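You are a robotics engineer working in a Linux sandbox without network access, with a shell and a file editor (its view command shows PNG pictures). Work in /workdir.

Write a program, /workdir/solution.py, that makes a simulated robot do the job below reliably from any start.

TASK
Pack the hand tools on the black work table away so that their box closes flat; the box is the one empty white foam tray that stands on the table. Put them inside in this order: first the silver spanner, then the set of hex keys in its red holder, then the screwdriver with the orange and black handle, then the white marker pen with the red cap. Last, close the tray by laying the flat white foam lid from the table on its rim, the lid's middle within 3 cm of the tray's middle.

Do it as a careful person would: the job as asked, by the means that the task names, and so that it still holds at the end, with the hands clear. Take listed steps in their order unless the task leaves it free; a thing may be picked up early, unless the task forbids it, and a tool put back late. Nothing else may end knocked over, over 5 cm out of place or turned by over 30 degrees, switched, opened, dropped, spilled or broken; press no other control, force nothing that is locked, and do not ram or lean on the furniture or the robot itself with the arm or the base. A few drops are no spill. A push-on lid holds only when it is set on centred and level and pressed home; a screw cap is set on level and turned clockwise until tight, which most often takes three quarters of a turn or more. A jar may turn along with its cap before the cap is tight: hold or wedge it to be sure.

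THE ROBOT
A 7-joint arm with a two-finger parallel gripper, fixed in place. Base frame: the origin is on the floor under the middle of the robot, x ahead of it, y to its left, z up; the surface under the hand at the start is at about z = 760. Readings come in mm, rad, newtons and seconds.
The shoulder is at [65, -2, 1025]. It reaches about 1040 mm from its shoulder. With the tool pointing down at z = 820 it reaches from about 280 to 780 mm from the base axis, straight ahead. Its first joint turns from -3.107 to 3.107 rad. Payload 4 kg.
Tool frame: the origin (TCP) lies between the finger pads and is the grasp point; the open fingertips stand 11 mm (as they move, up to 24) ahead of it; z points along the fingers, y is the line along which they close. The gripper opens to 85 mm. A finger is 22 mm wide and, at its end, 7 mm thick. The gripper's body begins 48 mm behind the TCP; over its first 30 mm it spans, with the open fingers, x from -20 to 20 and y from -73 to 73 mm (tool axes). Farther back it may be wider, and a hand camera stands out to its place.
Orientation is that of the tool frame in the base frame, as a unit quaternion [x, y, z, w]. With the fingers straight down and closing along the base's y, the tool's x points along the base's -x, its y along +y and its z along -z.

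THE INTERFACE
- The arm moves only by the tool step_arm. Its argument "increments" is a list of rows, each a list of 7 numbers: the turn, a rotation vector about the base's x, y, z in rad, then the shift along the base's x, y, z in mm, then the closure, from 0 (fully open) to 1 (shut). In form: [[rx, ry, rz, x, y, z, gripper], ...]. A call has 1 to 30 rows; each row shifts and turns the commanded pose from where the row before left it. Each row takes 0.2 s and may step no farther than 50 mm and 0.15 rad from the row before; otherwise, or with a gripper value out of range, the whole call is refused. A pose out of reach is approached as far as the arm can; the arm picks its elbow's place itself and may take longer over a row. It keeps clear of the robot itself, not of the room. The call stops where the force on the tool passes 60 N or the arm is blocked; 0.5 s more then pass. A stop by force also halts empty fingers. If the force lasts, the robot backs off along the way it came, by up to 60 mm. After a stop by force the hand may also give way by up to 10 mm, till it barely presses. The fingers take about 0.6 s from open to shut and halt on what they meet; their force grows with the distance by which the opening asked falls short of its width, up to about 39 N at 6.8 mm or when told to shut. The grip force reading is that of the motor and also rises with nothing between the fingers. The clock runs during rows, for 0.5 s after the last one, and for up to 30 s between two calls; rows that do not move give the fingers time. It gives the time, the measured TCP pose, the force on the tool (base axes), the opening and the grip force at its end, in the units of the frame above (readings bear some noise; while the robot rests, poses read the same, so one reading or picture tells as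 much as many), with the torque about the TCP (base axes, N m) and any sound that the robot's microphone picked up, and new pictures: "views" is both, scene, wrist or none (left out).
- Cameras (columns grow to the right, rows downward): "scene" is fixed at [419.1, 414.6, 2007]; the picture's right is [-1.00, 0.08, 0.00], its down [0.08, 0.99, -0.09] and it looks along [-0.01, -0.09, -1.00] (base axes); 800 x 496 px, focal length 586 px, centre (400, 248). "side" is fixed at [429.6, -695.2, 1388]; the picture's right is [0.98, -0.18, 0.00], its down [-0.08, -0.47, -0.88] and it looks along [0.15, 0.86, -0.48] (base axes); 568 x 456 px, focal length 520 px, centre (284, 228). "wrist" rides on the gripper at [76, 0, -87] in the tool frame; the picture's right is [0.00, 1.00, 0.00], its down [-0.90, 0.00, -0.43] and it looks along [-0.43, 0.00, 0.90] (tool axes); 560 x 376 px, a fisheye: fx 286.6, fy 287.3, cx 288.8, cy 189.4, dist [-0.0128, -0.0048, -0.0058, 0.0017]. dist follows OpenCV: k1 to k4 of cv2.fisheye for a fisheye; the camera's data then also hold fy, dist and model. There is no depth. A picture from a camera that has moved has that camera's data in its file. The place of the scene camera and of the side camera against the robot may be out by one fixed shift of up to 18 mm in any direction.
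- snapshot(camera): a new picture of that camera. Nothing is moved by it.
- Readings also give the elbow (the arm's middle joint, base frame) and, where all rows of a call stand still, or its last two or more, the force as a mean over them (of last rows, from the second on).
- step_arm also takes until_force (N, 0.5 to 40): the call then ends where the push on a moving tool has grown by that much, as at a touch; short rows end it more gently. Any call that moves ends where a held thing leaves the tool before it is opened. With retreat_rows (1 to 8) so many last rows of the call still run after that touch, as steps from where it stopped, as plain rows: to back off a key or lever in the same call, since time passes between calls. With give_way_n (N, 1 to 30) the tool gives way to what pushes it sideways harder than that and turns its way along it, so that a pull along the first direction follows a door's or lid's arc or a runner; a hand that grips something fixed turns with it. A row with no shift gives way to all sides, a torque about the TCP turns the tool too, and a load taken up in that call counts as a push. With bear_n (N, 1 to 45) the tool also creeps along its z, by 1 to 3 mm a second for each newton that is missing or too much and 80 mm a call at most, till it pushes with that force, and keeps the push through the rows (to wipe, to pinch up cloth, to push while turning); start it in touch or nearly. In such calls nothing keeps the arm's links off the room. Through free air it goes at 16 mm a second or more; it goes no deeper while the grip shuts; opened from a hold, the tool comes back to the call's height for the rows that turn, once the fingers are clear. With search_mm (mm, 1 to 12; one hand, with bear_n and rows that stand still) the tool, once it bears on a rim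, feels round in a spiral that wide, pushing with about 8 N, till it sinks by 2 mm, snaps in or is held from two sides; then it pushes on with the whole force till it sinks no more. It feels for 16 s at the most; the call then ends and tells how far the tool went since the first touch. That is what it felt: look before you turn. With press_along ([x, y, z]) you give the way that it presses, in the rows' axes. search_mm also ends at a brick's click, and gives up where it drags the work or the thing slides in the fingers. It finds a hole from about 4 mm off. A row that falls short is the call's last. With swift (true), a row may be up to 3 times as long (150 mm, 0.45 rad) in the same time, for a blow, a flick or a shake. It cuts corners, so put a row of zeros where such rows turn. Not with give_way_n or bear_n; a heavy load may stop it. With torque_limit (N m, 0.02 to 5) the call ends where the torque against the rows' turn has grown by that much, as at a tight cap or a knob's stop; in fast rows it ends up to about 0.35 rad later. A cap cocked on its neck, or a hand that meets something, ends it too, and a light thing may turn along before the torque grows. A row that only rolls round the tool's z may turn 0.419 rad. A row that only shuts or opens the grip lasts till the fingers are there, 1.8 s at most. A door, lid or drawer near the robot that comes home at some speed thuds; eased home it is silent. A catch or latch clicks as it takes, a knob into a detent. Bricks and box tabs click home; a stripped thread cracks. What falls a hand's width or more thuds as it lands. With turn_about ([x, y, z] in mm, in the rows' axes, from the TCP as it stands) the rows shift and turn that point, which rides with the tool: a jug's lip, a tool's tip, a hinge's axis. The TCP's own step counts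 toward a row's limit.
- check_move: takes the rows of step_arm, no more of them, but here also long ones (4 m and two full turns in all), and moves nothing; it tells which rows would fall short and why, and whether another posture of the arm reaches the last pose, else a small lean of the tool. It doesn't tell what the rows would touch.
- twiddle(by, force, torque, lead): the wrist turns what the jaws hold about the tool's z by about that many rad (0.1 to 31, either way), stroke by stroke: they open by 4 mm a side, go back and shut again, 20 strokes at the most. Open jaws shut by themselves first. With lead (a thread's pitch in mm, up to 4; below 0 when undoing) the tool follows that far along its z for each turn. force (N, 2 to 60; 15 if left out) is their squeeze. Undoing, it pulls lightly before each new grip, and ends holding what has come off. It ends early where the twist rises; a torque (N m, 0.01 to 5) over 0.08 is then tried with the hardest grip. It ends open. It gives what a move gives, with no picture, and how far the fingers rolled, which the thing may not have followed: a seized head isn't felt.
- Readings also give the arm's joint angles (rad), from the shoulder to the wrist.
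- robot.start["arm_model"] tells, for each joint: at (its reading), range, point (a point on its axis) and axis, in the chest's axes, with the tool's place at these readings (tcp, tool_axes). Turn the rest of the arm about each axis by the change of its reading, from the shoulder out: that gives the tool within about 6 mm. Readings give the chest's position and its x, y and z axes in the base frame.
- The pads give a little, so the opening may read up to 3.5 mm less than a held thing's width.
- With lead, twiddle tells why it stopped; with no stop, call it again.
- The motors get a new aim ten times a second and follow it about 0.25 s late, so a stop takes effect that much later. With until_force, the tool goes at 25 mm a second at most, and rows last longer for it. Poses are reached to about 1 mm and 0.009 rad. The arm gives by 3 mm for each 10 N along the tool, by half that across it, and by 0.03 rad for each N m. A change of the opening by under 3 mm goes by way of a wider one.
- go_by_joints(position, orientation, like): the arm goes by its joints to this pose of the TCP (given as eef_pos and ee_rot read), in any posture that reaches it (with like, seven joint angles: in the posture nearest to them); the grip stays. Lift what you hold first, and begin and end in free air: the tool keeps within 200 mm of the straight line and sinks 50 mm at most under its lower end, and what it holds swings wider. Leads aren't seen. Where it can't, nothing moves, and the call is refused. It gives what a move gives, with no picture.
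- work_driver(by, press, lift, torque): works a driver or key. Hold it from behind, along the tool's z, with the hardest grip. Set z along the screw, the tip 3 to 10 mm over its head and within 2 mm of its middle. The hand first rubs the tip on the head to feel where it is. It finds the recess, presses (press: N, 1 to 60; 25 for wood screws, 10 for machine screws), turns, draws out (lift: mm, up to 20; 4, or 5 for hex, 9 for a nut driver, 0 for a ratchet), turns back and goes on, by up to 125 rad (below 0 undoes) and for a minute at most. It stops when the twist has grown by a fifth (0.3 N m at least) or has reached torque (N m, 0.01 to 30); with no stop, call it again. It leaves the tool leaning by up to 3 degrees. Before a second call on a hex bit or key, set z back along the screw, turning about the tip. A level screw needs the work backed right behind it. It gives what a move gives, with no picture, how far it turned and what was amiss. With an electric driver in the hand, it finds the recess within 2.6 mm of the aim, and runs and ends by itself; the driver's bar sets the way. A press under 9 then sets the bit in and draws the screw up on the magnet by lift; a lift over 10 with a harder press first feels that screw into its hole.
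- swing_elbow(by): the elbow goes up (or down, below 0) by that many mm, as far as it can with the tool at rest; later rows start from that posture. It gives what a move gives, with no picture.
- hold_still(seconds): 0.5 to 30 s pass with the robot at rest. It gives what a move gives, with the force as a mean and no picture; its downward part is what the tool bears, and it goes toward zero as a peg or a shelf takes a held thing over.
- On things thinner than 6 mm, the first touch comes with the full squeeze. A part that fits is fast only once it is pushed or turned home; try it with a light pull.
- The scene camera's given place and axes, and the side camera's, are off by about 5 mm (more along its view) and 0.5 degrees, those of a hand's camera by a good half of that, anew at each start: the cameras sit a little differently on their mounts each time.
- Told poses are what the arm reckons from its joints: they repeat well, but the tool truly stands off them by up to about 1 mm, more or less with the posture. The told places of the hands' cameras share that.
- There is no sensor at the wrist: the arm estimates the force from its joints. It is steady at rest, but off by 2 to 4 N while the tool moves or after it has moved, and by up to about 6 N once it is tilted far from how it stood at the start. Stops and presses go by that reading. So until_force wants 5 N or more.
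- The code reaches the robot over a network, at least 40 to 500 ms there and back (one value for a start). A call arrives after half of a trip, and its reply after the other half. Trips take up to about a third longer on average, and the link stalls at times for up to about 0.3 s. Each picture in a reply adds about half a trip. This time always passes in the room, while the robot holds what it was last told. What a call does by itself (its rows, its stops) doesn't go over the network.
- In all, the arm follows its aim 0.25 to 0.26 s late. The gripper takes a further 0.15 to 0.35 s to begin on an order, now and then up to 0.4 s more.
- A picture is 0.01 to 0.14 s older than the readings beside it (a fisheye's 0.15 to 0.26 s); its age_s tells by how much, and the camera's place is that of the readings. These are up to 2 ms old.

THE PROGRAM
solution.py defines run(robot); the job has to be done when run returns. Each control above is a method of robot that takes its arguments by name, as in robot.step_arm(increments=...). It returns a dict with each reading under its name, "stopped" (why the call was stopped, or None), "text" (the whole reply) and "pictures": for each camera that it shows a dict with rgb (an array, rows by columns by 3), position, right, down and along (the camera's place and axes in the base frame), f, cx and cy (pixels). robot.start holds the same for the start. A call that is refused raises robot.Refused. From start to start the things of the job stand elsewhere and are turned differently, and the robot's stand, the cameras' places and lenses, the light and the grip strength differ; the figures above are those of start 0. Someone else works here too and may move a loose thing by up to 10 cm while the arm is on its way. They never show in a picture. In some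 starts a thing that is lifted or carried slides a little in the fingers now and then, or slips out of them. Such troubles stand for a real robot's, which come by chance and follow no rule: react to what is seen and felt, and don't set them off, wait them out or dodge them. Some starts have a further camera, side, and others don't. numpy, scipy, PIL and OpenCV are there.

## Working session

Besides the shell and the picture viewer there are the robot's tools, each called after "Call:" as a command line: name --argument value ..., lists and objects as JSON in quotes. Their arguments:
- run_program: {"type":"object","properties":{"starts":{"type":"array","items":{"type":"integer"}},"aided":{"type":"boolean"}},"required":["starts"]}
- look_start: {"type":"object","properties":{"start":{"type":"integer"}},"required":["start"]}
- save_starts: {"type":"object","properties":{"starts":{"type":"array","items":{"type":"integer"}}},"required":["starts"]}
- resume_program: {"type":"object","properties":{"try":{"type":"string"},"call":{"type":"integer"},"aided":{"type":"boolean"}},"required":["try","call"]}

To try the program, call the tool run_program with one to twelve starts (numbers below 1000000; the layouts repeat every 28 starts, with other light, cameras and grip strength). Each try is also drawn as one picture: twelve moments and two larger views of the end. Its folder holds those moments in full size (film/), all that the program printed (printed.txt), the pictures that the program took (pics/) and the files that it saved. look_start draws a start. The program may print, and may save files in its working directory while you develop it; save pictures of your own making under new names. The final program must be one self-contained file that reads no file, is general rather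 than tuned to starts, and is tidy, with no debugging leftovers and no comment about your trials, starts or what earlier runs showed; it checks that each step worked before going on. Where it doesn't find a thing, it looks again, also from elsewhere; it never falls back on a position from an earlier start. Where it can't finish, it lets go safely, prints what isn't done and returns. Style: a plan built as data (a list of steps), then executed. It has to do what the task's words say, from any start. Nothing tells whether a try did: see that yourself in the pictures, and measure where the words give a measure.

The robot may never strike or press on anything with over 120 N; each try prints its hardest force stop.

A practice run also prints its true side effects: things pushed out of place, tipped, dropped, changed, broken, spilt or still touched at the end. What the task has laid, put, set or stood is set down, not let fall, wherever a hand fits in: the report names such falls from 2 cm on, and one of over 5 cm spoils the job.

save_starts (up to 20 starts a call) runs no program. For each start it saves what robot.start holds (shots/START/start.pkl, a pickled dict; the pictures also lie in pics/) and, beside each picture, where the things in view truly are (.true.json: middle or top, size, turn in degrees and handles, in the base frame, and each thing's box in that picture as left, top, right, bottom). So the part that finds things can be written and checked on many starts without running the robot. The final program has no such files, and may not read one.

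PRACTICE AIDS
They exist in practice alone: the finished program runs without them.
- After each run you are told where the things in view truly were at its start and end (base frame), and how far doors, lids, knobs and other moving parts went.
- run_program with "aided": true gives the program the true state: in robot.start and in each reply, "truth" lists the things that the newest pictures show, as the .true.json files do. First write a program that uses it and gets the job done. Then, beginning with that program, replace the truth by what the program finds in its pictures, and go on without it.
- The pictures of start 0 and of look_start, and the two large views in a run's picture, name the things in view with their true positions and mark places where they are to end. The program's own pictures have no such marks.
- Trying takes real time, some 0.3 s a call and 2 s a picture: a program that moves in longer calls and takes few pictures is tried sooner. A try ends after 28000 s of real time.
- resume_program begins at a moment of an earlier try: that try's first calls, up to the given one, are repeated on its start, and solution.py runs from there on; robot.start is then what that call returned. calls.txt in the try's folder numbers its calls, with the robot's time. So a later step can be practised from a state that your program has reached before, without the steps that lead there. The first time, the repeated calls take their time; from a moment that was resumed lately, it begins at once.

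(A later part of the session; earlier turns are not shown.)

```bash
cd /workdir && cat src/h_job.py src/g_scout.py
```

```text
# ---------------------------------------------------------------- packing the tools

class Packer:
    """Takes the tools from where they lie and sets them down in the tray."""

    def __init__(self, arm, bench, scout):
        self.arm, self.bench, self.scout = arm, bench, scout
        self.held = None        # the grasp of the tool in the hand
        self.way_clear = None   # where the lowered hand draws back to
        self.misses = 0

    def plan(self, grasps, tool):
        model, bench = self.arm.model, self.bench
        later = [plan_grasps(model, bench, other) for other in TOOLS[TOOLS.index(tool) + 1:] if other in bench.tools]
        return plan_berth(model, bench, grasps, later)

    def pack(self, tool):
        if self.scout.tray_has_moved():
            self.scout.locate_tray()
        self.scout.locate_tool(tool)
        grasps = plan_grasps(self.arm.model, self.bench, tool)
        self.misses += 1
        if not grasps or self.misses > 3:
            self.rake(tool)
            raise Setback(f"the {tool.name} had to be drawn clear")
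        grasp, roll, berth = self.plan(grasps, tool)
        print("PLAN", tool.name, grasp.x, np.degrees([grasp.flip, grasp.pitch, grasp.roll, roll]), grasp.opening, berth)  #DEV
        self.pick(grasp)
        for _ in range(4):
            self.carry(grasp.release(roll), berth)
            if not self.scout.tray_has_moved() and self.set_down(grasp.release(roll), berth):
                return
            self.scout.locate_tray()
            _, roll, berth = self.plan([grasp], tool)
        raise Setback("there is no room for it in the tray")

    def holds_tool(self):
        """Whether a tool is between the fingers; one that has gone is taken to lie beneath the hand."""
        arm = self.arm
        if self.held is not None and arm.width < 3:
            self.bench.tools[self.held.tool] = self.bench.lying(at_height((arm.pos + arm.rot @ arm.load.mean(0))[:2], 0.0))
            self.held = arm.load = None
        return self.held is not None

    def check_hold(self):
        if not self.holds_tool():
            raise Setback("it has slipped out of the fingers")

    def hover(self, pos, rot, opening):
        arm, hover = self.arm, pos - HOVER * rot[:, 2]
        arm.opening = opening
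        arm.travel(at_height(hover[:2], max(TRAVEL_Z, hover[2])), rot, [(hover, rot), (pos, rot)])
        arm.move(hover, rot, 25)

    def rake(self, tool):
        """Draw a tool that cannot be taken where it lies out into the open, with the shut fingertips."""
        arm = self.arm
        self.misses = 0
        pos, rot, creep, shift = plan_rake(arm.model, self.bench, tool)
        print("RAKE", pos, rot[:, 2], creep, shift)  #DEV
        self.hover(pos, rot, 0.0)
        if not arm.feel(pos, rot, step=5.0):
            arm.feel(pos + creep, rot)
        bottom = at_height(arm.pos[:2], pos[2] - tool.height - 4)
        if arm.feel(bottom, rot, force=6.0, step=2.0):
            arm.send([[0, 0, 0, 0, 0, max(bottom[2] - arm.pos[2], -PRESS_DEPTH)]])
        arm.feel(at_height((arm.pos + shift)[:2], max(bottom[2], arm.pos[2] - 2)), rot, force=20.0, step=5.0)
        self.bench.tools[tool][:2] += shift[:2] / 2
        self.way_clear = arm.pos - HOVER / 2 * rot[:, 2]
        self.draw_back()
        self.scout.locate_tray()

    def pick(self, grasp):
        arm, bench, tool = self.arm, self.bench, grasp.tool
        lying = bench.is_lying(bench.tools[tool])
        self.hover(*grasp.pose(bench.tools[tool]), grasp.opening)
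        if lying and not self.scout.confirm(tool):
            raise Setback(f"the {tool.name} is no longer where it was")

        place = bench.tools[tool]
        pos, rot = grasp.pose(place)
        arm.move(pos - (tool.height + 15) * rot[:, 2], rot)
        self.way_clear = pos - HOVER / 2 * rot[:, 2]
        if arm.feel(pos if lying else pos + 8 * rot[:, 2], rot):
            if arm.pos[2] > pos[2] + 5:
                raise Setback("the fingers met something on the way down")
            arm.move(arm.pos + 2 * UP)
        if lying:
            self.scout.confirm(tool)
        arm.grip(0.0)
        if not 0.6 < arm.width / tool.grip_width < 1.7:
            arm.grip(grasp.opening)
            raise Setback(f"the {tool.name} is not between the fingers")

        self.held, self.misses, arm.load = grasp, 0, (tool_corners(tool, place) - pos) @ rot
        bench.lifted.add(tool)
        self.draw_back()
        self.check_hold()

    def draw_back(self):
        if self.way_clear is not None:
            pos, self.way_clear = self.way_clear, None
            self.arm.move(pos, step=12)
            self.arm.rise(TRAVEL_Z)

    def carry(self, grasp, place):
        pos, rot = grasp.pose(place)
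        self.arm.travel(at_height(pos[:2], TRAVEL_Z), rot, [(pos, rot)])
        self.check_hold()

    def set_down(self, grasp, place, leeway=14.0):
        """Lower the held tool till it is borne and let it go; tells whether it got far enough down."""
        arm = self.arm
        pos, rot = grasp.pose(place)
        touched = arm.feel(pos + UP, rot, step=5.0)
        self.check_hold()
        if arm.pos[2] > pos[2] + leeway:
            return False
        if touched:
            arm.move(arm.pos + UP)
        arm.grip(max(grasp.opening, arm.width + 10))
        self.held = arm.load = None
        self.bench.tools[grasp.tool], self.way_clear = place.copy(), arm.pos - HOVER / 2 * rot[:, 2]
        self.draw_back()
        return True

    def let_go(self):
        """Put a held tool back where it was taken from, and draw the hand clear."""
        if self.holds_tool():
            place = self.bench.tools[self.held.tool]
            self.carry(self.held, place)
            self.set_down(self.held, place, np.inf)
        self.draw_back()


# ---------------------------------------------------------------- finding things

TRAY_OUTLINE_Z = TABLE_Z + TRAY_LEDGE, TABLE_Z + 5      # seen from above, seen from the side
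LID_OUTLINE_Z = TABLE_Z + LID_WIDEST, TABLE_Z + 3
TRAY_RELIEF = 0.013
GOOD_FIT = 0.7
PASSABLE_FIT = 0.6
FAIR_FIT = 0.5


class Scout:
    """Looks for things with the cameras and keeps the bench up to date."""

    def __init__(self, arm, bench):
        self.arm, self.bench = arm, bench
        self.ahead = arm.model.polar(arm.pos)[0]
        self.tray_picture = self.lid_picture = None

    def spot(self, bearing, radius):
        return at_height(self.arm.model.shoulder[:2] + radius * heading(self.ahead + bearing), TABLE_Z)

    def views(self, radius):
        """The scene camera's picture, and then as many others from elsewhere as are asked for."""
        yield self.arm.view("scene"), self.spot(-0.4, 350)
        for bearing in (0.6, 0.0, -0.6, -1.1, 1.0):
            yield self.arm.look_at(self.spot(bearing, radius), 420), self.spot(bearing, radius)
            yield self.arm.view("scene"), self.spot(-0.4, 350)

    def measure_foam(self, guess, heights):
        """The exact place of the tray or the lid near a guess, by the hand's camera."""
        for twist in (0.0, 0.5):
            view = self.arm.look_at(at_height(guess[:2], heights[0]), TABLE_Z + 430 - heights[0], twist)
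            rough, fit = find_foam(view, heights[0], guess, 170)
            if fit < FAIR_FIT:
                return None
            place, support = fit_foam(view, rough, *heights)
            print("foam", place, fit, support, relief(view, place, heights[0]))  #DEV
            if support > 0.75:
                return at_height(place[:2], guess[2] + wrap(place[2] - guess[2], np.pi))
            guess = at_height(rough[:2], guess[2])
        return None

    def locate_foam(self, name, last_seen, heights, hollow):
        if last_seen is not None and (place := self.measure_foam(last_seen, heights)) is not None:
            return place
        for view, centre in self.views(650):
            guess = None
            for _ in range(2):
                guess, fit = find_foam(view, heights[0], centre, 400 if view.on_hand else 750, guess)
                print("guess", name, guess, fit, guess is not None and relief(view, guess, heights[0]))  #DEV
                if fit > FAIR_FIT and (relief(view, guess, heights[0]) > TRAY_RELIEF) == hollow:
                    if (place := self.measure_foam(guess, heights)) is not None:
                        return place
        raise Setback(f"the {name} is not to be seen")

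    def locate_tray(self):
        bench = self.bench
        tray = self.locate_foam("tray", bench.tray, TRAY_OUTLINE_Z, True)
        if bench.tray is not None:
            tray[2] = bench.tray[2] + wrap(tray[2] - bench.tray[2], np.pi)
            for place in bench.tools.values():
                if bench.in_hollow(place[:2]) > 0:
                    place[:3] = *to_world(tray, to_local(bench.tray, place[:2])), place[2] + tray[2] - bench.tray[2]
        bench.tray, self.ahead = tray, self.arm.model.polar(tray)[0]
        self.tray_picture = self.arm.view("scene")

    def locate_lid(self):
        self.bench.lid = self.locate_foam("lid", self.bench.lid, LID_OUTLINE_Z, False)
        self.lid_picture = self.arm.view("scene")

    def locate_stack(self):
        """Measure the lid on the tray; tells whether the picture bears out that it lies there."""
        bench = self.bench
        for twist in (0.0, 0.6):
            view = self.arm.look_at(at_height(bench.tray[:2], LID_ON_RIM_Z), 420, twist)
            lid, tray, stray = fit_stack(view, bench.lid, bench.tray)
            print("stack", lid, tray, stray, relief(view, lid, LID_ON_RIM_Z))  #DEV
            if stray < 2.0 and relief(view, lid, LID_ON_RIM_Z) < TRAY_RELIEF:
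                bench.lid, bench.tray = lid, tray
                self.tray_picture = self.lid_picture = self.arm.view("scene")
                return True
        return False

    def locate_leaning_lid(self):
        """Take the middle of the broadest white patch beside the tray for the lid's place."""
        bench, z = self.bench, TABLE_Z + TRAY_RIM / 2
        view = self.arm.look_at(at_height(bench.lid[:2], z), 400)
        top = TopView(view, bench.lid, 320, z, 4.0)
        beside = bench.in_sight(top.points, view.eye) & (off_foam(bench.tray, top.xy) > 15)
        breadth = ndimage.distance_transform_edt(top.draw(view.white) * top.clear * beside > 0.5) * top.step
        if breadth.max() < 50:
            raise Setback("the lid is not to be seen")
        bench.lid = at_height(top.xy[breadth > 0.9 * breadth.max()].mean(0), bench.lid[2])

    def locate_edge(self):
        border = np.empty((0, 2))
        for count, bearing in enumerate((-0.5, 0.0, 0.5, -0.8, 0.2), 1):
            view = self.arm.look_at(self.spot(bearing, 540), 400)
            border = np.concatenate([border, floor_border(view)])
            self.bench.edge = find_edge(border)
            print("edge", self.bench.edge)  #DEV
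            if self.bench.edge is not None:
                self.note_tools(view, self.spot(bearing, 540), 380)
                if count >= 3:
                    return
        raise Setback("the table's edge is not to be seen")

    def tray_has_moved(self):
        return has_moved(self.tray_picture, self.arm.view("scene"), self.bench.tray, TRAY_OUTLINE_Z[0])

    def check_lid_unmoved(self, z):
        if has_moved(self.lid_picture, self.arm.view("scene"), self.bench.lid, z):
            raise Setback("the lid is no longer where it was")

    def seek(self, view, centre, half, last=None):
        """The best match and its fit for each tool up to the last, if it lies flat on the table or on foam.

        The plainest tools are sought first and blotted out, lest a part of one be taken for another.
        """
        bench = self.bench

        def on_table(xy):
            return ((np.abs(bench.depth(xy) - WORK_DEPTH / 2) < WORK_DEPTH / 2 + 30)
                    & (np.minimum(off_foam(bench.tray, xy), off_foam(bench.lid, xy)) > 0))

        def on_foam(xy):
            return (bench.in_hollow(xy) > 0) | (off_foam(bench.lid, xy) < 0)

        found, step = {}, 1.5 if half < 300 else 2.5
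        for tool in (HEX_KEYS, SCREWDRIVER, MARKER, SPANNER):
            surfaces = [(TABLE_Z, on_table)] + [(TABLE_Z + TRAY_FLOOR, on_foam)] * (tool in bench.lifted)
            matches = []
            for z, allowed in surfaces:
                top = TopView(view, centre, half, z + tool.height / 2, step, on_foam=z > TABLE_Z)
                top.clear *= bench.in_sight(top.points, view.eye)
                matches.append(find_tool(top, tool, allowed))
            place, fit = max(matches, key=lambda found: found[1])
            print("  see", tool.name, place, round(fit, 2)) if fit > .45 else 0  #DEV
            found[tool] = (bench.lying(place) if fit else None), fit
            if tool is last:
                break
            if fit > GOOD_FIT:
                view.blot_out(view.clear, tool_corners(tool, found[tool][0]))
        return found

    def note_tools(self, view, centre, half, least=GOOD_FIT):
        """Note the tools that show clearly; tells which they are."""
        seen = {tool: place for tool, (place, fit) in self.seek(view, centre, half).items()
                if fit > GOOD_FIT or fit > least and self.bench.in_hollow(place[:2]) > 0}
        self.bench.tools.update(seen)
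        return seen

    def is_near(self, tool, guess):
        """Take a close look at a spot, but stay high over far ones, where tall things may stand."""
        if self.bench.in_hollow(guess[:2]) > 0:
            return self.is_in_tray(tool)
        point = at_height(guess[:2], TABLE_Z)
        view = self.arm.look_at(point, 290 if self.arm.model.polar(point)[1] < 660 else 430)
        return tool in self.note_tools(view, point, 260)

    def is_in_tray(self, tool):
        bench = self.bench
        for twist in (0.0, 0.7):
            view = self.arm.look_at(at_height(bench.tray[:2], TABLE_Z + TRAY_FLOOR), 340, twist)
            if tool in self.note_tools(view, bench.tray, 250, PASSABLE_FIT):
                return bench.in_hollow(bench.tools[tool][:2]) > 0
        return False

    def is_by_wall(self, tool, spot):
        """Look from three points above the tray's wall for a tool that may lean on it or lie on top of it."""
        bench = self.bench
        points, normals = foam_outline(10)
        wall = at_height(to_world(bench.tray, points - 35 * normals), TABLE_Z + TRAY_RIM / 2)
        nearest = np.linalg.norm(wall[:, :2] - spot[:2], axis=1).argmin()
        views = [self.arm.look_at(point, 330) for point in wall.take(nearest + np.array([-11, 0, 11]), 0, mode="wrap")]
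        flat = [place for place, fit in (self.seek(view, spot, 280, tool)[tool] for view in views) if fit > GOOD_FIT]
        agreed = [second for first, second in combinations(flat, 2) if np.linalg.norm(first[:2] - second[:2]) < 8]
        if not agreed:
            tops = [TopView(view, spot, 280, wall[0, 2], 1.5, on_foam=True) for view in views]
            place, fit = find_tool_in_space(tops, tool, lambda points: bench.gap_to_tray(points) > 1)
            print("  in space", place, fit)  #DEV
            if fit < PASSABLE_FIT:
                return False
            agreed = [place if place[3] > bench.lying(place)[3] + 14 else bench.lying(place)]
        bench.tools[tool] = agreed[0]
        return True

    def locate_tool(self, tool):
        bench = self.bench
        last_seen = bench.tools.pop(tool, None)
        if last_seen is not None:
            by_tray = tool in bench.lifted and off_foam(bench.tray, last_seen[:2]) < 90
            if by_tray and self.is_by_wall(tool, last_seen) or self.is_near(tool, last_seen):
                return
        for view, centre in self.views(520):
            guess, fit = self.seek(view, centre, 400 if view.on_hand else 750, tool)[tool]
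            if fit > FAIR_FIT and self.is_near(tool, guess):
                return
        corners = to_world(bench.tray, lattice([-150, 150], [-90, 90]))
        if not (self.is_near(tool, bench.lid) or any(self.is_by_wall(tool, corner) for corner in corners)):
            raise Setback(f"the {tool.name} is not to be seen")

    def confirm(self, tool):
        """Tells whether the hand sees a tool from close by, and refines its place; it has to be where it was."""
        expected = self.bench.tools[tool]
        place, fit = self.seek(self.arm.view("wrist"), expected, 170, tool)[tool]
        if fit < FAIR_FIT:
            return False
        along, aside = to_local(expected, place[:2])
        askew = wrap(place[2] - expected[2], np.pi)
        if abs(along) > 25 or abs(aside) > 17 or abs(askew) > 0.22:
            raise Setback(f"the {tool.name} is no longer where it was")
        self.bench.tools[tool] = np.array([*place[:2], expected[2] + askew, *expected[3:]])
        return True
```

```bash
cd /workdir && cat src/a_head.py src/d_arm.py src/z_dev.py; cat mk.sh ev.py
```

```text
"""Pack four hand tools into the foam tray, in order, and close it with the foam lid.

The tools are found by their colours, taken from above and set down side by side on the
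tray's floor.  The lid is wider than the gripper opens, so it is slid over the table's edge,
pinched from the side, laid on the rim and pushed to the middle.

Lengths are in mm and angles in rad, in the base frame.  A "place" is (x, y, yaw); that of a
tool goes on with the height of its underside at the middle, and its slope.
"""
from contextlib import suppress
from dataclasses import dataclass, replace
from functools import cached_property, partial
from itertools import combinations, product
from typing import Callable

import cv2
import numpy as np
from scipy import ndimage, optimize
from scipy.spatial.transform import Rotation

UP = np.array([0.0, 0.0, 1.0])
TABLE_Z = 760.0
FOAM_HALF = np.array([200.0, 137.5])    # outline of both the tray and the lid
FOAM_CORNER = 27.0
HOLLOW_HALF = np.array([164.0, 101.5])  # the tray's inside
HOLLOW_CORNER = 20.0
TRAY_FLOOR = 21.0                       # heights above the table
TRAY_LEDGE = 99.0
TRAY_RIM = 110.0
LID_THICK = 26.0
LID_WIDEST = 20.0                       # where its rounded edge shows against the table
WORK_DEPTH = 440.0                      # fixtures stand on the table beyond this, from its near edge
FULL_OPEN = 85.0


class Setback(Exception):
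    """A step did not work out; it may be tried again after a fresh look."""


@dataclass(frozen=True)
class Tool:
    """A hand tool in its own frame: x along it, the origin at its middle."""
    name: str
    blocks: tuple       # its shape, as (x from, x to, half width, height)
    grip_x: float       # where it is gripped, near its centre of mass
    grip_leeway: float  # and how far from there it may be gripped at need
    grip_width: float
    most_roll: float    # how far the hand may lean to the side as it grips, in degrees
    looks: tuple        # (colour class, patches), a patch being (x from, x to, y from, y to)

    @property
    def height(self):
        return max(block[3] for block in self.blocks)

    @property
    def discs(self):
        """Its footprint as a row of (x, y, radius)."""
        return np.concatenate([lattice(spread(x0 + half / 2, x1 - half / 2, 18), [0], [half])
                               for x0, x1, half, _ in self.blocks])

    @property
    def corners(self):
        return np.concatenate([lattice([x0, x1], [-half, half], [0, top]) for x0, x1, half, top in self.blocks])


def both_sides(x0, x1, y0, y1):
    return (x0, x1, y0, y1), (x0, x1, -y1, -y0)


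SPANNER = Tool(
    "spanner", ((-89, 60, 11, 9), (60, 89, 16, 9)), 3.0, 50.0, 14.0, 0,
    (("pale", ((-20, 20, -6, 6),)), ("pale", ((-56, -22, -5, 5),)), ("pale", ((22, 56, -7, 7),)),
     ("pale", both_sides(64, 80, 8, 13) + ((58, 64, -7, 7),)),
     ("pale", both_sides(-84, -70, 7, 10) + ((-88, -85, -4, 4), (-66, -54, -5, 5))),
     ("ground", ((-60, 52, 12, 20),)), ("ground", ((-60, 52, -20, -12),)),
     ("ground", ((92, 104, -10, 10), (78, 86, -2, 2))), ("ground", ((-104, -92, -8, 8), (-80, -76, -2, 2))),
     ("not red", ((-90, -30, -8, 8),)), ("not red", ((30, 90, -8, 8),))))
HEX_KEYS = Tool(
    "hex key set", ((-53, 53, 18, 28),), 0.0, 35.0, 36.0, 20,
    (("red-framed", ((-18, 18, -17, 17),)), ("red-framed", ((-52, -22, -17, 17),)),
     ("red-framed", ((22, 52, -17, 17),)),
     ("not red", both_sides(-50, 50, 20, 38)), ("not red", ((55, 71, -18, 18), (-71, -55, -18, 18)))))
SCREWDRIVER = Tool(
    "screwdriver", ((-103, 0, 17, 31), (0, 102, 4, 19)), -50.0, 35.0, 31.0, 30,
    (("orange", ((-24, -4, -12, 12),)), ("orange", ((-102, -90, -11, 11),)),
     ("black", ((-82, -31, -10, 10),)), ("pale", ((6, 80, -1, 1),)),
     ("not orange", both_sides(-24, -4, 17, 23) + both_sides(-99, -89, 19, 25)),
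     ("ground", both_sides(8, 80, 8, 12))))
MARKER = Tool(
    "marker pen", ((-68, 68, 10, 19),), 0.0, 50.0, 18.0, 20,
    (("red", ((20, 42, -7, 7),)), ("red", ((42, 64, -7, 7),)), ("maybe red", ((-66, -62, -5, 5),)),
     ("white", ((-58, -22, -7, 7),)), ("white", ((-22, 14, -7, 7),)),
     ("not red", both_sides(20, 64, 13, 21) + ((71, 79, -8, 8),)),
     ("ground", both_sides(-58, 14, 13, 19))))
TOOLS = (SPANNER, HEX_KEYS, SCREWDRIVER, MARKER)


# ---------------------------------------------------------------- geometry

def wrap(angle, period=2 * np.pi):
    return (angle + period / 2) % period - period / 2


def ramp(value, low, high):
    return np.clip((value - low) / (high - low), 0.0, 1.0)


def heading(angle):
    return np.stack([np.cos(angle), np.sin(angle)], -1)


def at_height(xy, z):
    xy = np.asarray(xy, float)
    return np.concatenate([xy, np.broadcast_to(z, xy.shape[:-1])[..., None]], -1)


def turn(axis, angle):
    """Rotation matrices about one axis, for an angle or an array of angles."""
    x, y, z = axis
    cross = np.array([[0, -z, y], [z, 0, -x], [-y, x, 0]], float)
    angle = np.asarray(angle, float)[..., None, None]
    return np.eye(3) + np.sin(angle) * cross + (1 - np.cos(angle)) * (cross @ cross)


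def spin(xy, angle):
    xy = np.asarray(xy, float)
    c, s = np.cos(angle), np.sin(angle)
    return np.stack([c * xy[..., 0] - s * xy[..., 1], s * xy[..., 0] + c * xy[..., 1]], -1)


def to_world(place, xy):
    return spin(xy, place[..., 2]) + place[..., :2]


def to_local(place, xy):
    return spin(xy - place[..., :2], -place[..., 2])


def tool_frame(place):
    return place[..., [0, 1, 3]], turn(UP, place[..., 2]) @ turn((0, -1, 0), place[..., 4])


def tool_corners(tool, place):
    origin, axes = tool_frame(place)
    return origin + tool.corners @ axes.T


def lattice(*axes):
    """Every combination of the given values, one to a row."""
    return np.stack(np.meshgrid(*axes, indexing="ij"), -1).reshape(-1, len(axes)).astype(float)


def spread(low, high, step):
    return np.linspace(low, high, int(np.ceil(abs(high - low) / step)) + 1)


def outside(xy, half, corner=0.0):
    """Signed distance from a rounded rectangle about the origin."""
    over = np.abs(xy) - (np.asarray(half) - corner)
    x, y = over[..., 0], over[..., 1]
    return np.hypot(np.maximum(x, 0), np.maximum(y, 0)) + np.minimum(np.maximum(x, y), 0) - corner


def off_foam(place, xy):
    """How far points lie outside the outline of the tray or the lid at a place."""
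    return outside(to_local(place, xy), FOAM_HALF, FOAM_CORNER)


def off_tool(tool, place, xy):
    local = to_local(place, xy)
    return np.min([outside(local - [(x0 + x1) / 2, 0], [(x1 - x0) / 2, half]) for x0, x1, half, _ in tool.blocks], 0)


def foam_outline(step):
    """Points round the foam's outline, and the outward normals there."""
    a, b = FOAM_HALF - FOAM_CORNER
    cores, angles = [], []
    for side, (depth, half) in enumerate([(a, b), (b, a), (a, b), (b, a)]):
        angle = side * np.pi / 2
        along = spread(-half, half, step)
        bend = spread(0, np.pi / 2, step / FOAM_CORNER)[1:-1]
        cores += [spin(lattice([depth], along), angle), spin([depth, half], angle + 0 * bend)]
        angles += [angle + 0 * along, angle + bend]
    normals = heading(np.concatenate(angles))
    return np.concatenate(cores) + FOAM_CORNER * normals, normals


def fingertip(width):
    """How far the fingertips stand ahead of the TCP at an opening."""
    return 11.0 + 0.925 * (np.sqrt(57.15 ** 2 - (width / 2 - 4.9) ** 2) - 43.0)


def hand_boxes(width):
    """The hand as boxes in the tool frame, (x from, x to, y from, y to, z from, z to)."""
    y, tip = width / 2, fingertip(width)
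    finger = [(-11, 11, y, y + 8, tip - 18, tip), (-11, 11, y, y + 15, tip - 40, tip - 18),
              (-19, 19, y, y + 24, tip - 50, tip - 40), (-20, 20, y / 2, y + 32, tip - 66, tip - 50),
              (-20, 20, 0, 73, -100, tip - 66 - 0.3 * (FULL_OPEN - width))]
    other = [(x0, x1, -y1, -y0, z0, z1) for x0, x1, y0, y1, z0, z1 in finger]
    body = [(-56, 40, -38, 38, -140, -75), (62, 102, -16, 16, -120, -79), (-47, 82, -47, 47, -200, -135)]
    return finger + other, body


def hand_points(width, step):
    """Points that fill the hand's boxes, in the tool frame."""
    fingers, body = hand_boxes(width)
    return np.concatenate([lattice(spread(x0, x1, step), spread(y0, y1, step), spread(z0, z1, step))
                           for x0, x1, y0, y1, z0, z1 in fingers + body])


# ---------------------------------------------------------------- moving

FINGERS_DOWN = np.diag([1.0, -1.0, -1.0])
CAMERA_ON_TOOL = np.array([76.0, 0.0, -87.0])
SIGHT_ON_TOOL = np.array([-0.3, 0.0, 0.954])    # a line of sight that passes clear of the fingers
FULL_STRETCH = 724.0                            # from the shoulder to the wrist
TRAVEL_Z = TABLE_Z + TRAY_RIM + 65


def downward(yaw, pitch=0.0):
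    """Fingers down with the tool's x along yaw, then leant towards that x by pitch."""
    return turn(UP, yaw) @ turn((0, -1, 0), pitch) @ FINGERS_DOWN


def blend(first, second, share):
    return Rotation.from_rotvec(share * Rotation.from_matrix(second @ first.T).as_rotvec()).as_matrix() @ first


def angle_between(first, second):
    return Rotation.from_matrix(second @ first.T).magnitude()


class Arm:
    """Moves of the real arm, each checked against its readings."""

    def __init__(self, robot):
        self.robot = robot
        self.model = Kinematics(robot.start)
        self.opening = min(robot.start["gripper_width"], FULL_OPEN)
        self.load = None    # corners of what the hand holds, in the tool frame
        self.note(robot.start)

    def note(self, reading):
        self.reading = reading
        self.pos = np.array(reading["eef_pos"], float)
        self.rot = Rotation.from_quat(reading["ee_rot"]).as_matrix()
        self.joints = np.array(reading["joint angles"], float)
        self.width = reading["gripper_width"]

    def view(self, camera):
        if camera == "wrist":
            self.send([[0.0] * 6])
        return View(self.robot.snapshot(camera=camera)["pictures"][camera], self.reading, self.model, self.load)

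    def send(self, rows, **options):
        """Run rows of turns and shifts at the present opening; tells whether they were stopped."""
        closure = float(np.clip(1 - self.opening / FULL_OPEN, 0, 1))
        for first in range(0, len(rows), 30):
            batch = [[*map(float, row), closure] for row in rows[first:first + 30]]
            self.note(self.robot.step_arm(increments=batch, **options))
            if self.reading["stopped"]:
                return True
            if "out of reach" in self.reading["text"]:
                break
        return False

    def rows(self, path, step, turn_step=0.12):
        rows, pos, rot = [], self.pos, self.rot
        for next_pos, next_rot in path:
            twist, shift = Rotation.from_matrix(next_rot @ rot.T).as_rotvec(), next_pos - pos
            count = int(max(np.linalg.norm(shift) / step, np.linalg.norm(twist) / turn_step)) + 1
            rows += [np.append(twist, shift) / count] * count
            pos, rot = next_pos, next_rot
        return rows

    def is_at(self, pos, rot):
        return np.linalg.norm(pos - self.pos) < 7 and angle_between(self.rot, rot) < 0.05

    def follow(self, path, step=40.0):
        if self.send(self.rows(path, step)):
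            raise Setback(f"a move was cut short ({self.reading['stopped']})")
        if not self.is_at(*path[-1]):
            self.send([[0.0] * 6] * 2)
            if not self.is_at(*path[-1]):
                raise Setback("a move fell short")

    def move(self, pos, rot=None, step=40.0):
        self.follow([(pos, self.rot if rot is None else rot)], step)

    def feel(self, pos, rot, force=7.0, step=3.0):
        """Go slowly towards a pose; tells whether something stopped the tool on the way."""
        stopped = self.send(self.rows([(pos, rot)], step), until_force=force)
        if not stopped and not self.is_at(pos, rot):
            raise Setback("a move fell short")
        return stopped

    def grip(self, opening):
        self.opening = opening
        self.send([[0.0] * 6] * 3)

    def elbow_sag(self):
        """How far the elbow is below its highest place for the present pose."""
        highest = self.model.posture(self.pos[None], self.rot[None])[0][0]
        top, now = self.model.forward(np.array([highest, self.joints]))[2][:, 3, 2]
        return float(top - now)

    def raise_elbow(self):
        if self.elbow_sag() > 6:
            self.note(self.robot.swing_elbow(by=self.elbow_sag()))

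    def predicts_room(self, path):
        """Whether the model follows a path from the present posture with room at the joints."""
        joints = self.joints[None]
        for pos, rot in path:
            joints, miss = self.model.solve(joints, pos, rot, 5)
            if miss[0] > 2 or self.model.margin(joints)[0] < 0.05:
                return False
        return True

    def arc(self, pos, rot):
        """A path round the base to a pose; the tool turns the way that keeps the last joint in range."""
        (bearing0, radius0), (bearing1, radius1) = self.model.polar(self.pos), self.model.polar(pos)
        yaw0, yaw1 = (bearing + wrap(np.arctan2(r[1, 0], r[0, 0]) - bearing)
                      for r, bearing in ((self.rot, bearing0), (rot, bearing1)))
        lean0, lean1 = turn(UP, -yaw0) @ self.rot, turn(UP, -yaw1) @ rot
        count = int(max(np.linalg.norm(pos - self.pos) / 33, (abs(yaw1 - yaw0) + angle_between(lean0, lean1)) / 0.11))
        path = []
        for share in np.linspace(0, 1, count + 2)[1:]:
            bearing, radius, z, yaw = (a + share * (b - a) for a, b in (
                (bearing0, bearing1), (radius0, radius1), (self.pos[2], pos[2]), (yaw0, yaw1)))
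            path.append((at_height(self.model.shoulder[:2] + radius * heading(bearing), z),
                         turn(UP, yaw) @ blend(lean0, lean1, share)))
        return path

    def rise(self, z):
        """Go up to a height, drawing in where the arm would be stretched out."""
        if self.pos[2] < z - 3:
            pos = at_height(self.pos[:2], z)
            inward = at_height(-heading(self.model.polar(self.model.wrist(pos, self.rot))[0]), 0.0)
            while self.model.stretch(pos, self.rot) > FULL_STRETCH:
                pos = pos + 3 * inward
            self.move(pos)

    def repose(self, pos, rot, joints=None):
        """Go to a pose by the joints, in a given posture or else with the elbow up."""
        if joints is None:
            joints = self.model.posture(pos[None], rot[None])[0][0]
        self.note(self.robot.go_by_joints(position=pos.tolist(), like=joints.tolist(),
                                          orientation=Rotation.from_matrix(rot).as_quat().tolist()))
        if not self.is_at(pos, rot):
            raise Setback("a move by the joints fell short")

    def get_ready(self, bearing):
        """Take up an easy posture high over the table, with the fingers down."""
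        self.rise(TRAVEL_Z + 90)
        for bearing, radius in product((bearing, self.model.polar(self.pos)[0]), (500, 600)):
            pos = at_height(self.model.shoulder[:2] + radius * heading(bearing), TRAVEL_Z + 110)
            with suppress(self.robot.Refused):
                return self.repose(pos, downward(bearing, 0.2))
        raise Setback("the arm finds no way to an easy posture")

    def travel(self, pos, rot, then=()):
        """Go above the tray's height to a pose with the fingers down, from which the path `then` can follow."""
        self.rise(TRAVEL_Z)
        for remedy in (self.raise_elbow, partial(self.get_ready, self.model.polar(pos)[0]),
                       partial(self.repose, pos, rot)):
            path = self.arc(pos, rot)
            if self.rot[2, 2] < -0.4 and self.elbow_sag() < 80 and self.predicts_room([*path, *then]):
                return self.follow(path)
            remedy()
        if not self.predicts_room(then):
            raise Setback("the arm's joints have no room for a move")

    def look_at(self, point, distance, twist=0.0):
        """A picture of a point from the hand's camera, from as nearly above it as the arm allows."""
        leans = np.radians(np.arange(-15.0, 62.0, 2.0))
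        rots = turn(UP, self.model.polar(point)[0]) @ turn((0, -1, 0), leans) @ downward(twist)
        sights = rots @ SIGHT_ON_TOOL
        poses = point - distance * sights - rots @ CAMERA_ON_TOOL
        poses[:, 2] = np.maximum(poses[:, 2], TRAVEL_Z)
        joints, miss = self.model.posture(poses, rots)
        fine = (miss < 2) & (self.model.margin(joints) > 0.2) & (self.model.stretch(poses, rots) < 705)
        if not fine.any():
            raise Setback("a thing lies beyond the arm's reach")
        best = np.argmin(np.where(fine, sights[:, 2], 1))
        self.rise(TRAVEL_Z)
        if self.load is None:
            self.opening = FULL_OPEN
        self.travel(poses[best], rots[best])
        return self.view("wrist")




# ---- development wrapper
import sys, json
class Spy:
    def __init__(s,robot):
        s.r=robot;s.start=robot.start;s.Refused=robot.Refused;s.n=0;s.T={};s.see(robot.start)
    def see(s,r):
        for t in r.get('truth') or []:
            c=t.get('centre',t.get('top'));n=t['name'];st=(*c,t.get('yaw',0),t.get('tilt',0))
            if n in('tray near','white tray'):continue
            if n not in s.T or np.abs(np.subtract(st,s.T[n])).max()>1.5:
                s.T[n]=st;print('      TRUE',n[:12],[int(x) for x in st])
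    def __getattr__(s,name):
        def f(**k):
            s.n+=1
            try: r=getattr(s.r,name)(**k)
            except s.Refused as e:
                print('  ',s.n,name,'REFUSED',e);raise
            if name=='snapshot': print('  ',s.n,'snap',k['camera'])
            elif name=='check_move': print('  ',s.n,'check',r['text'][:200])
            else:
                ex=[l[:130] for l in r['text'].split('\n') if l.split(':')[0] not in('time','eef_pos','ee_rot','wrist_force','torque','gripper_width','grip_force','joint angles','elbow','chest position','chest axes') and not l.startswith(('joints allow','stopped','mean','force, mean','wrist_force'))]
                print('  ',s.n,name[:4],len(k.get('increments',[])),'uf' if 'until_force' in k else '',r['time'],r['eef_pos'],'F',[round(x) for x in r['wrist_force']],'w',r['gripper_width'],round(r['grip_force']),'q',' '.join('%.1f'%x for x in r['joint angles']),(r['stopped'] or '')[:70],*ex)
            s.see(r);return r
        return f
_view=Arm.view
def _v(self,camera):
    v=_view(self,camera);import pickle
    p=dict(v.camera);p['rgb']=cv2.imencode('.jpg',p['rgb'],[cv2.IMWRITE_JPEG_QUALITY,98,cv2.IMWRITE_JPEG_SAMPLING_FACTOR,0x111111])[1]
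    with open('views.pkl','ab') as f: pickle.dump((self.robot.n,camera,p,{k:x for k,x in self.reading.items() if k not in('pictures','truth')},dict(self.robot.T)),f)
    return v
Arm.view=_v
_run=run
def run(robot):
    out=sys.stdout;sys.stdout=open('log.txt','w',buffering=1);np.set_printoptions(precision=2,suppress=True)
    try:_run(Spy(robot))
    finally:sys.stdout=out
_kin=Kinematics.__init__
def _k(self,start):
    if 'arm_model' not in start: start=KSTART
    _kin(self,start)
Kinematics.__init__=_k
KSTART= {'arm_model': {'at': [1.09397, 0.29199, -0.04276, 1.4481, 0.01257, 1.3994, 2.00486], 'range': [[-3.05433, 3.05433], [-2.19911, 2.19911], [-3.05433, 3.05433], [0.03491, 2.53073], [-3.05433, 3.05433], [-2.04204, 2.04204], [-3.05433, 3.05433]], 'point': [[60.0, 0.0, -128.4], [64.8, -2.5, 0.0], [98.2, 48.4, 201.5], [120.2, 104.9, 403.0], [200.8, 294.0, 368.0], [244.5, 388.9, 350.2], [244.6, 389.3, 182.8]], 'axis': [[0.0, 0.0, 1.0], [-0.8885, 0.4589, 0.0], [-0.1321, -0.2558, -0.9577], [-0.9064, 0.4222, 0.0123], [-0.4143, -0.8945, 0.1683], [-0.9074, 0.4203, 0.0], [-0.001, -0.002, 1.0]], 'slides': [False, False, False, False, False, False, False], 'tcp': [244.7, 389.6, 40.7], 'tool_axes': [[-1.0, -0.0003, -0.001], [-0.0003, 1.0, 0.002], [0.001, 0.002, -1.0]]}, 'chest position': [0.1, 0.0, 1024.7]}
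#!/bin/bash
# ./mk.sh dev | final
cd /workdir
cat src/[a-y]_*.py > sol_v.py
if [ "$1" = final ]; then grep -v '#DEV' sol_v.py > solution.py; else cat sol_v.py src/z_dev.py > solution.py; fi
python3 -c "import ast;ast.parse(open('solution.py').read())"
# one-line event summary per run
import sys,re,glob
for d in sorted(glob.glob('runs/'+sys.argv[1])):
    o=[];n=0
    for l in open(d+'/log.txt'):
        m=re.match(r'\s+(\d+) ',l)
        if m:n=m[1]
        l=l.strip()
        if l.startswith('REST'):o.append('['+re.sub(r'REST (...).*wall',r'\1',l)+']')
        if l.startswith('SETBACK') and 'dropped' not in l:o.append(f'{n}:'+re.sub(r'\b(the|is|a|to|it|of|was)\b ','',l[8:])[:60 if 'cut' in l else 34]+';')
        if l.startswith('DONE'):o.append('OK')
        if l.startswith('STEP') and 'find' not in l:o.append('#'+(l.split()[3][:3] if 'put' in l else l.split()[1]))
        if l.startswith(('Not done','Traceback')):o.append(l[:70])
        if l.startswith('RAKE'):o.append('rake')
    print(d[5:],' '.join(o))
```

```bash
cd /workdir && cat t6.py; timeout 500 python3 t6.py | tail -30
```

```text
from sol_v import *;from vw import views;from tr import start;import time,sys
np.set_printoptions(precision=2,suppress=True)
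k=Kinematics(start(0));P=lambda t,d=0:np.array([t[0],t[1],np.radians(t[3]-d)])
for d in('009_start3','009_start0','012_start0','013_start3'):
    for n,c,p,r,T in [x for x in views('runs/'+d) if x[1]=='wrist' and x[4]['foam lid'][2]>870][:3]:
        v=View(p,r,k);L,Y=P(T['foam lid']),P(T['rim of the white tray'],1)
        for e in(np.zeros(3),np.array([70,-60,0])):
            t0=time.time();l,y,s=fit_stack(v,L+e+[8,-8,.05],Y+e);print(d,n,(L-Y)[:2],l-L,y-Y,round(s,2),round(time.time()-t0,1))
  lift -0.597400994607152
009_start3 148 [-44.  26.] [-1.3   0.91 -0.01] [ 3.31  2.23 -0.01] 0.69 0.6
  lift -0.5410619042886583
009_start3 160 [-39.  26.] [-1.26  0.22  0.  ] [ 2.85  0.44 -0.01] 0.63 0.6
  lift -0.7273113041266283
009_start3 160 [-39.  26.] [-1.24  0.27  0.  ] [ 3.84  1.51 -0.01] 0.63 0.7
  lift -0.992863489104089
009_start3 172 [-44.  12.] [-1.52 -0.72 -0.  ] [ 3.09  0.7  -0.01] 0.27 0.6
  lift -1.2063798187191999
009_start3 172 [-44.  12.] [-1.51 -0.68 -0.  ] [ 3.96  1.56 -0.01] 0.27 0.6
  lift 4.213642912055256
009_start0 148 [-34. -34.] [ 1.5  -1.07  0.  ] [3.29 2.02 0.  ] 0.12 0.6
  lift 4.089134946588582
009_start0 148 [-34. -34.] [ 1.46 -1.07  0.  ] [4.43 1.23 0.  ] 0.11 0.7
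  lift 3.8445997011382667
009_start0 160 [-26. -27.] [1.06 0.04 0.  ] [3.56 2.56 0.  ] 0.08 0.5
  lift 3.7276079893135172
009_start0 160 [-26. -27.] [1.03 0.02 0.  ] [5.04 1.43 0.  ] 0.1 0.7
  lift 3.9754906364522298
009_start0 172 [ -7. -26.] [ 2.02 -1.14  0.  ] [2.73 2.93 0.  ] 0.08 0.6
  lift 3.8779179980107155
009_start0 172 [ -7. -26.] [ 2.   -1.15  0.  ] [4.09 1.95 0.  ] 0.08 0.8
  lift 3.2192194464779615
012_start0 15 [0. 0.] [ 1.67 -0.99  0.  ] [-2.05 27.22  0.  ] 0.11 0.6
  lift 1.3969835278853036
012_start0 15 [0. 0.] [ 0.04  0.21 -0.  ] [30.8  -4.45  0.  ] 0.12 0.7
  lift -0.9535537460784939
013_start3 15 [1. 4.] [-0.82 -0.23 -0.  ] [0. 0. 0.] 0.11 0.6
  lift -1.0030784569585882
013_start3 15 [1. 4.] [-0.81 -0.26 -0.  ] [26.26 18.34  0.01] 0.11 0.7
```

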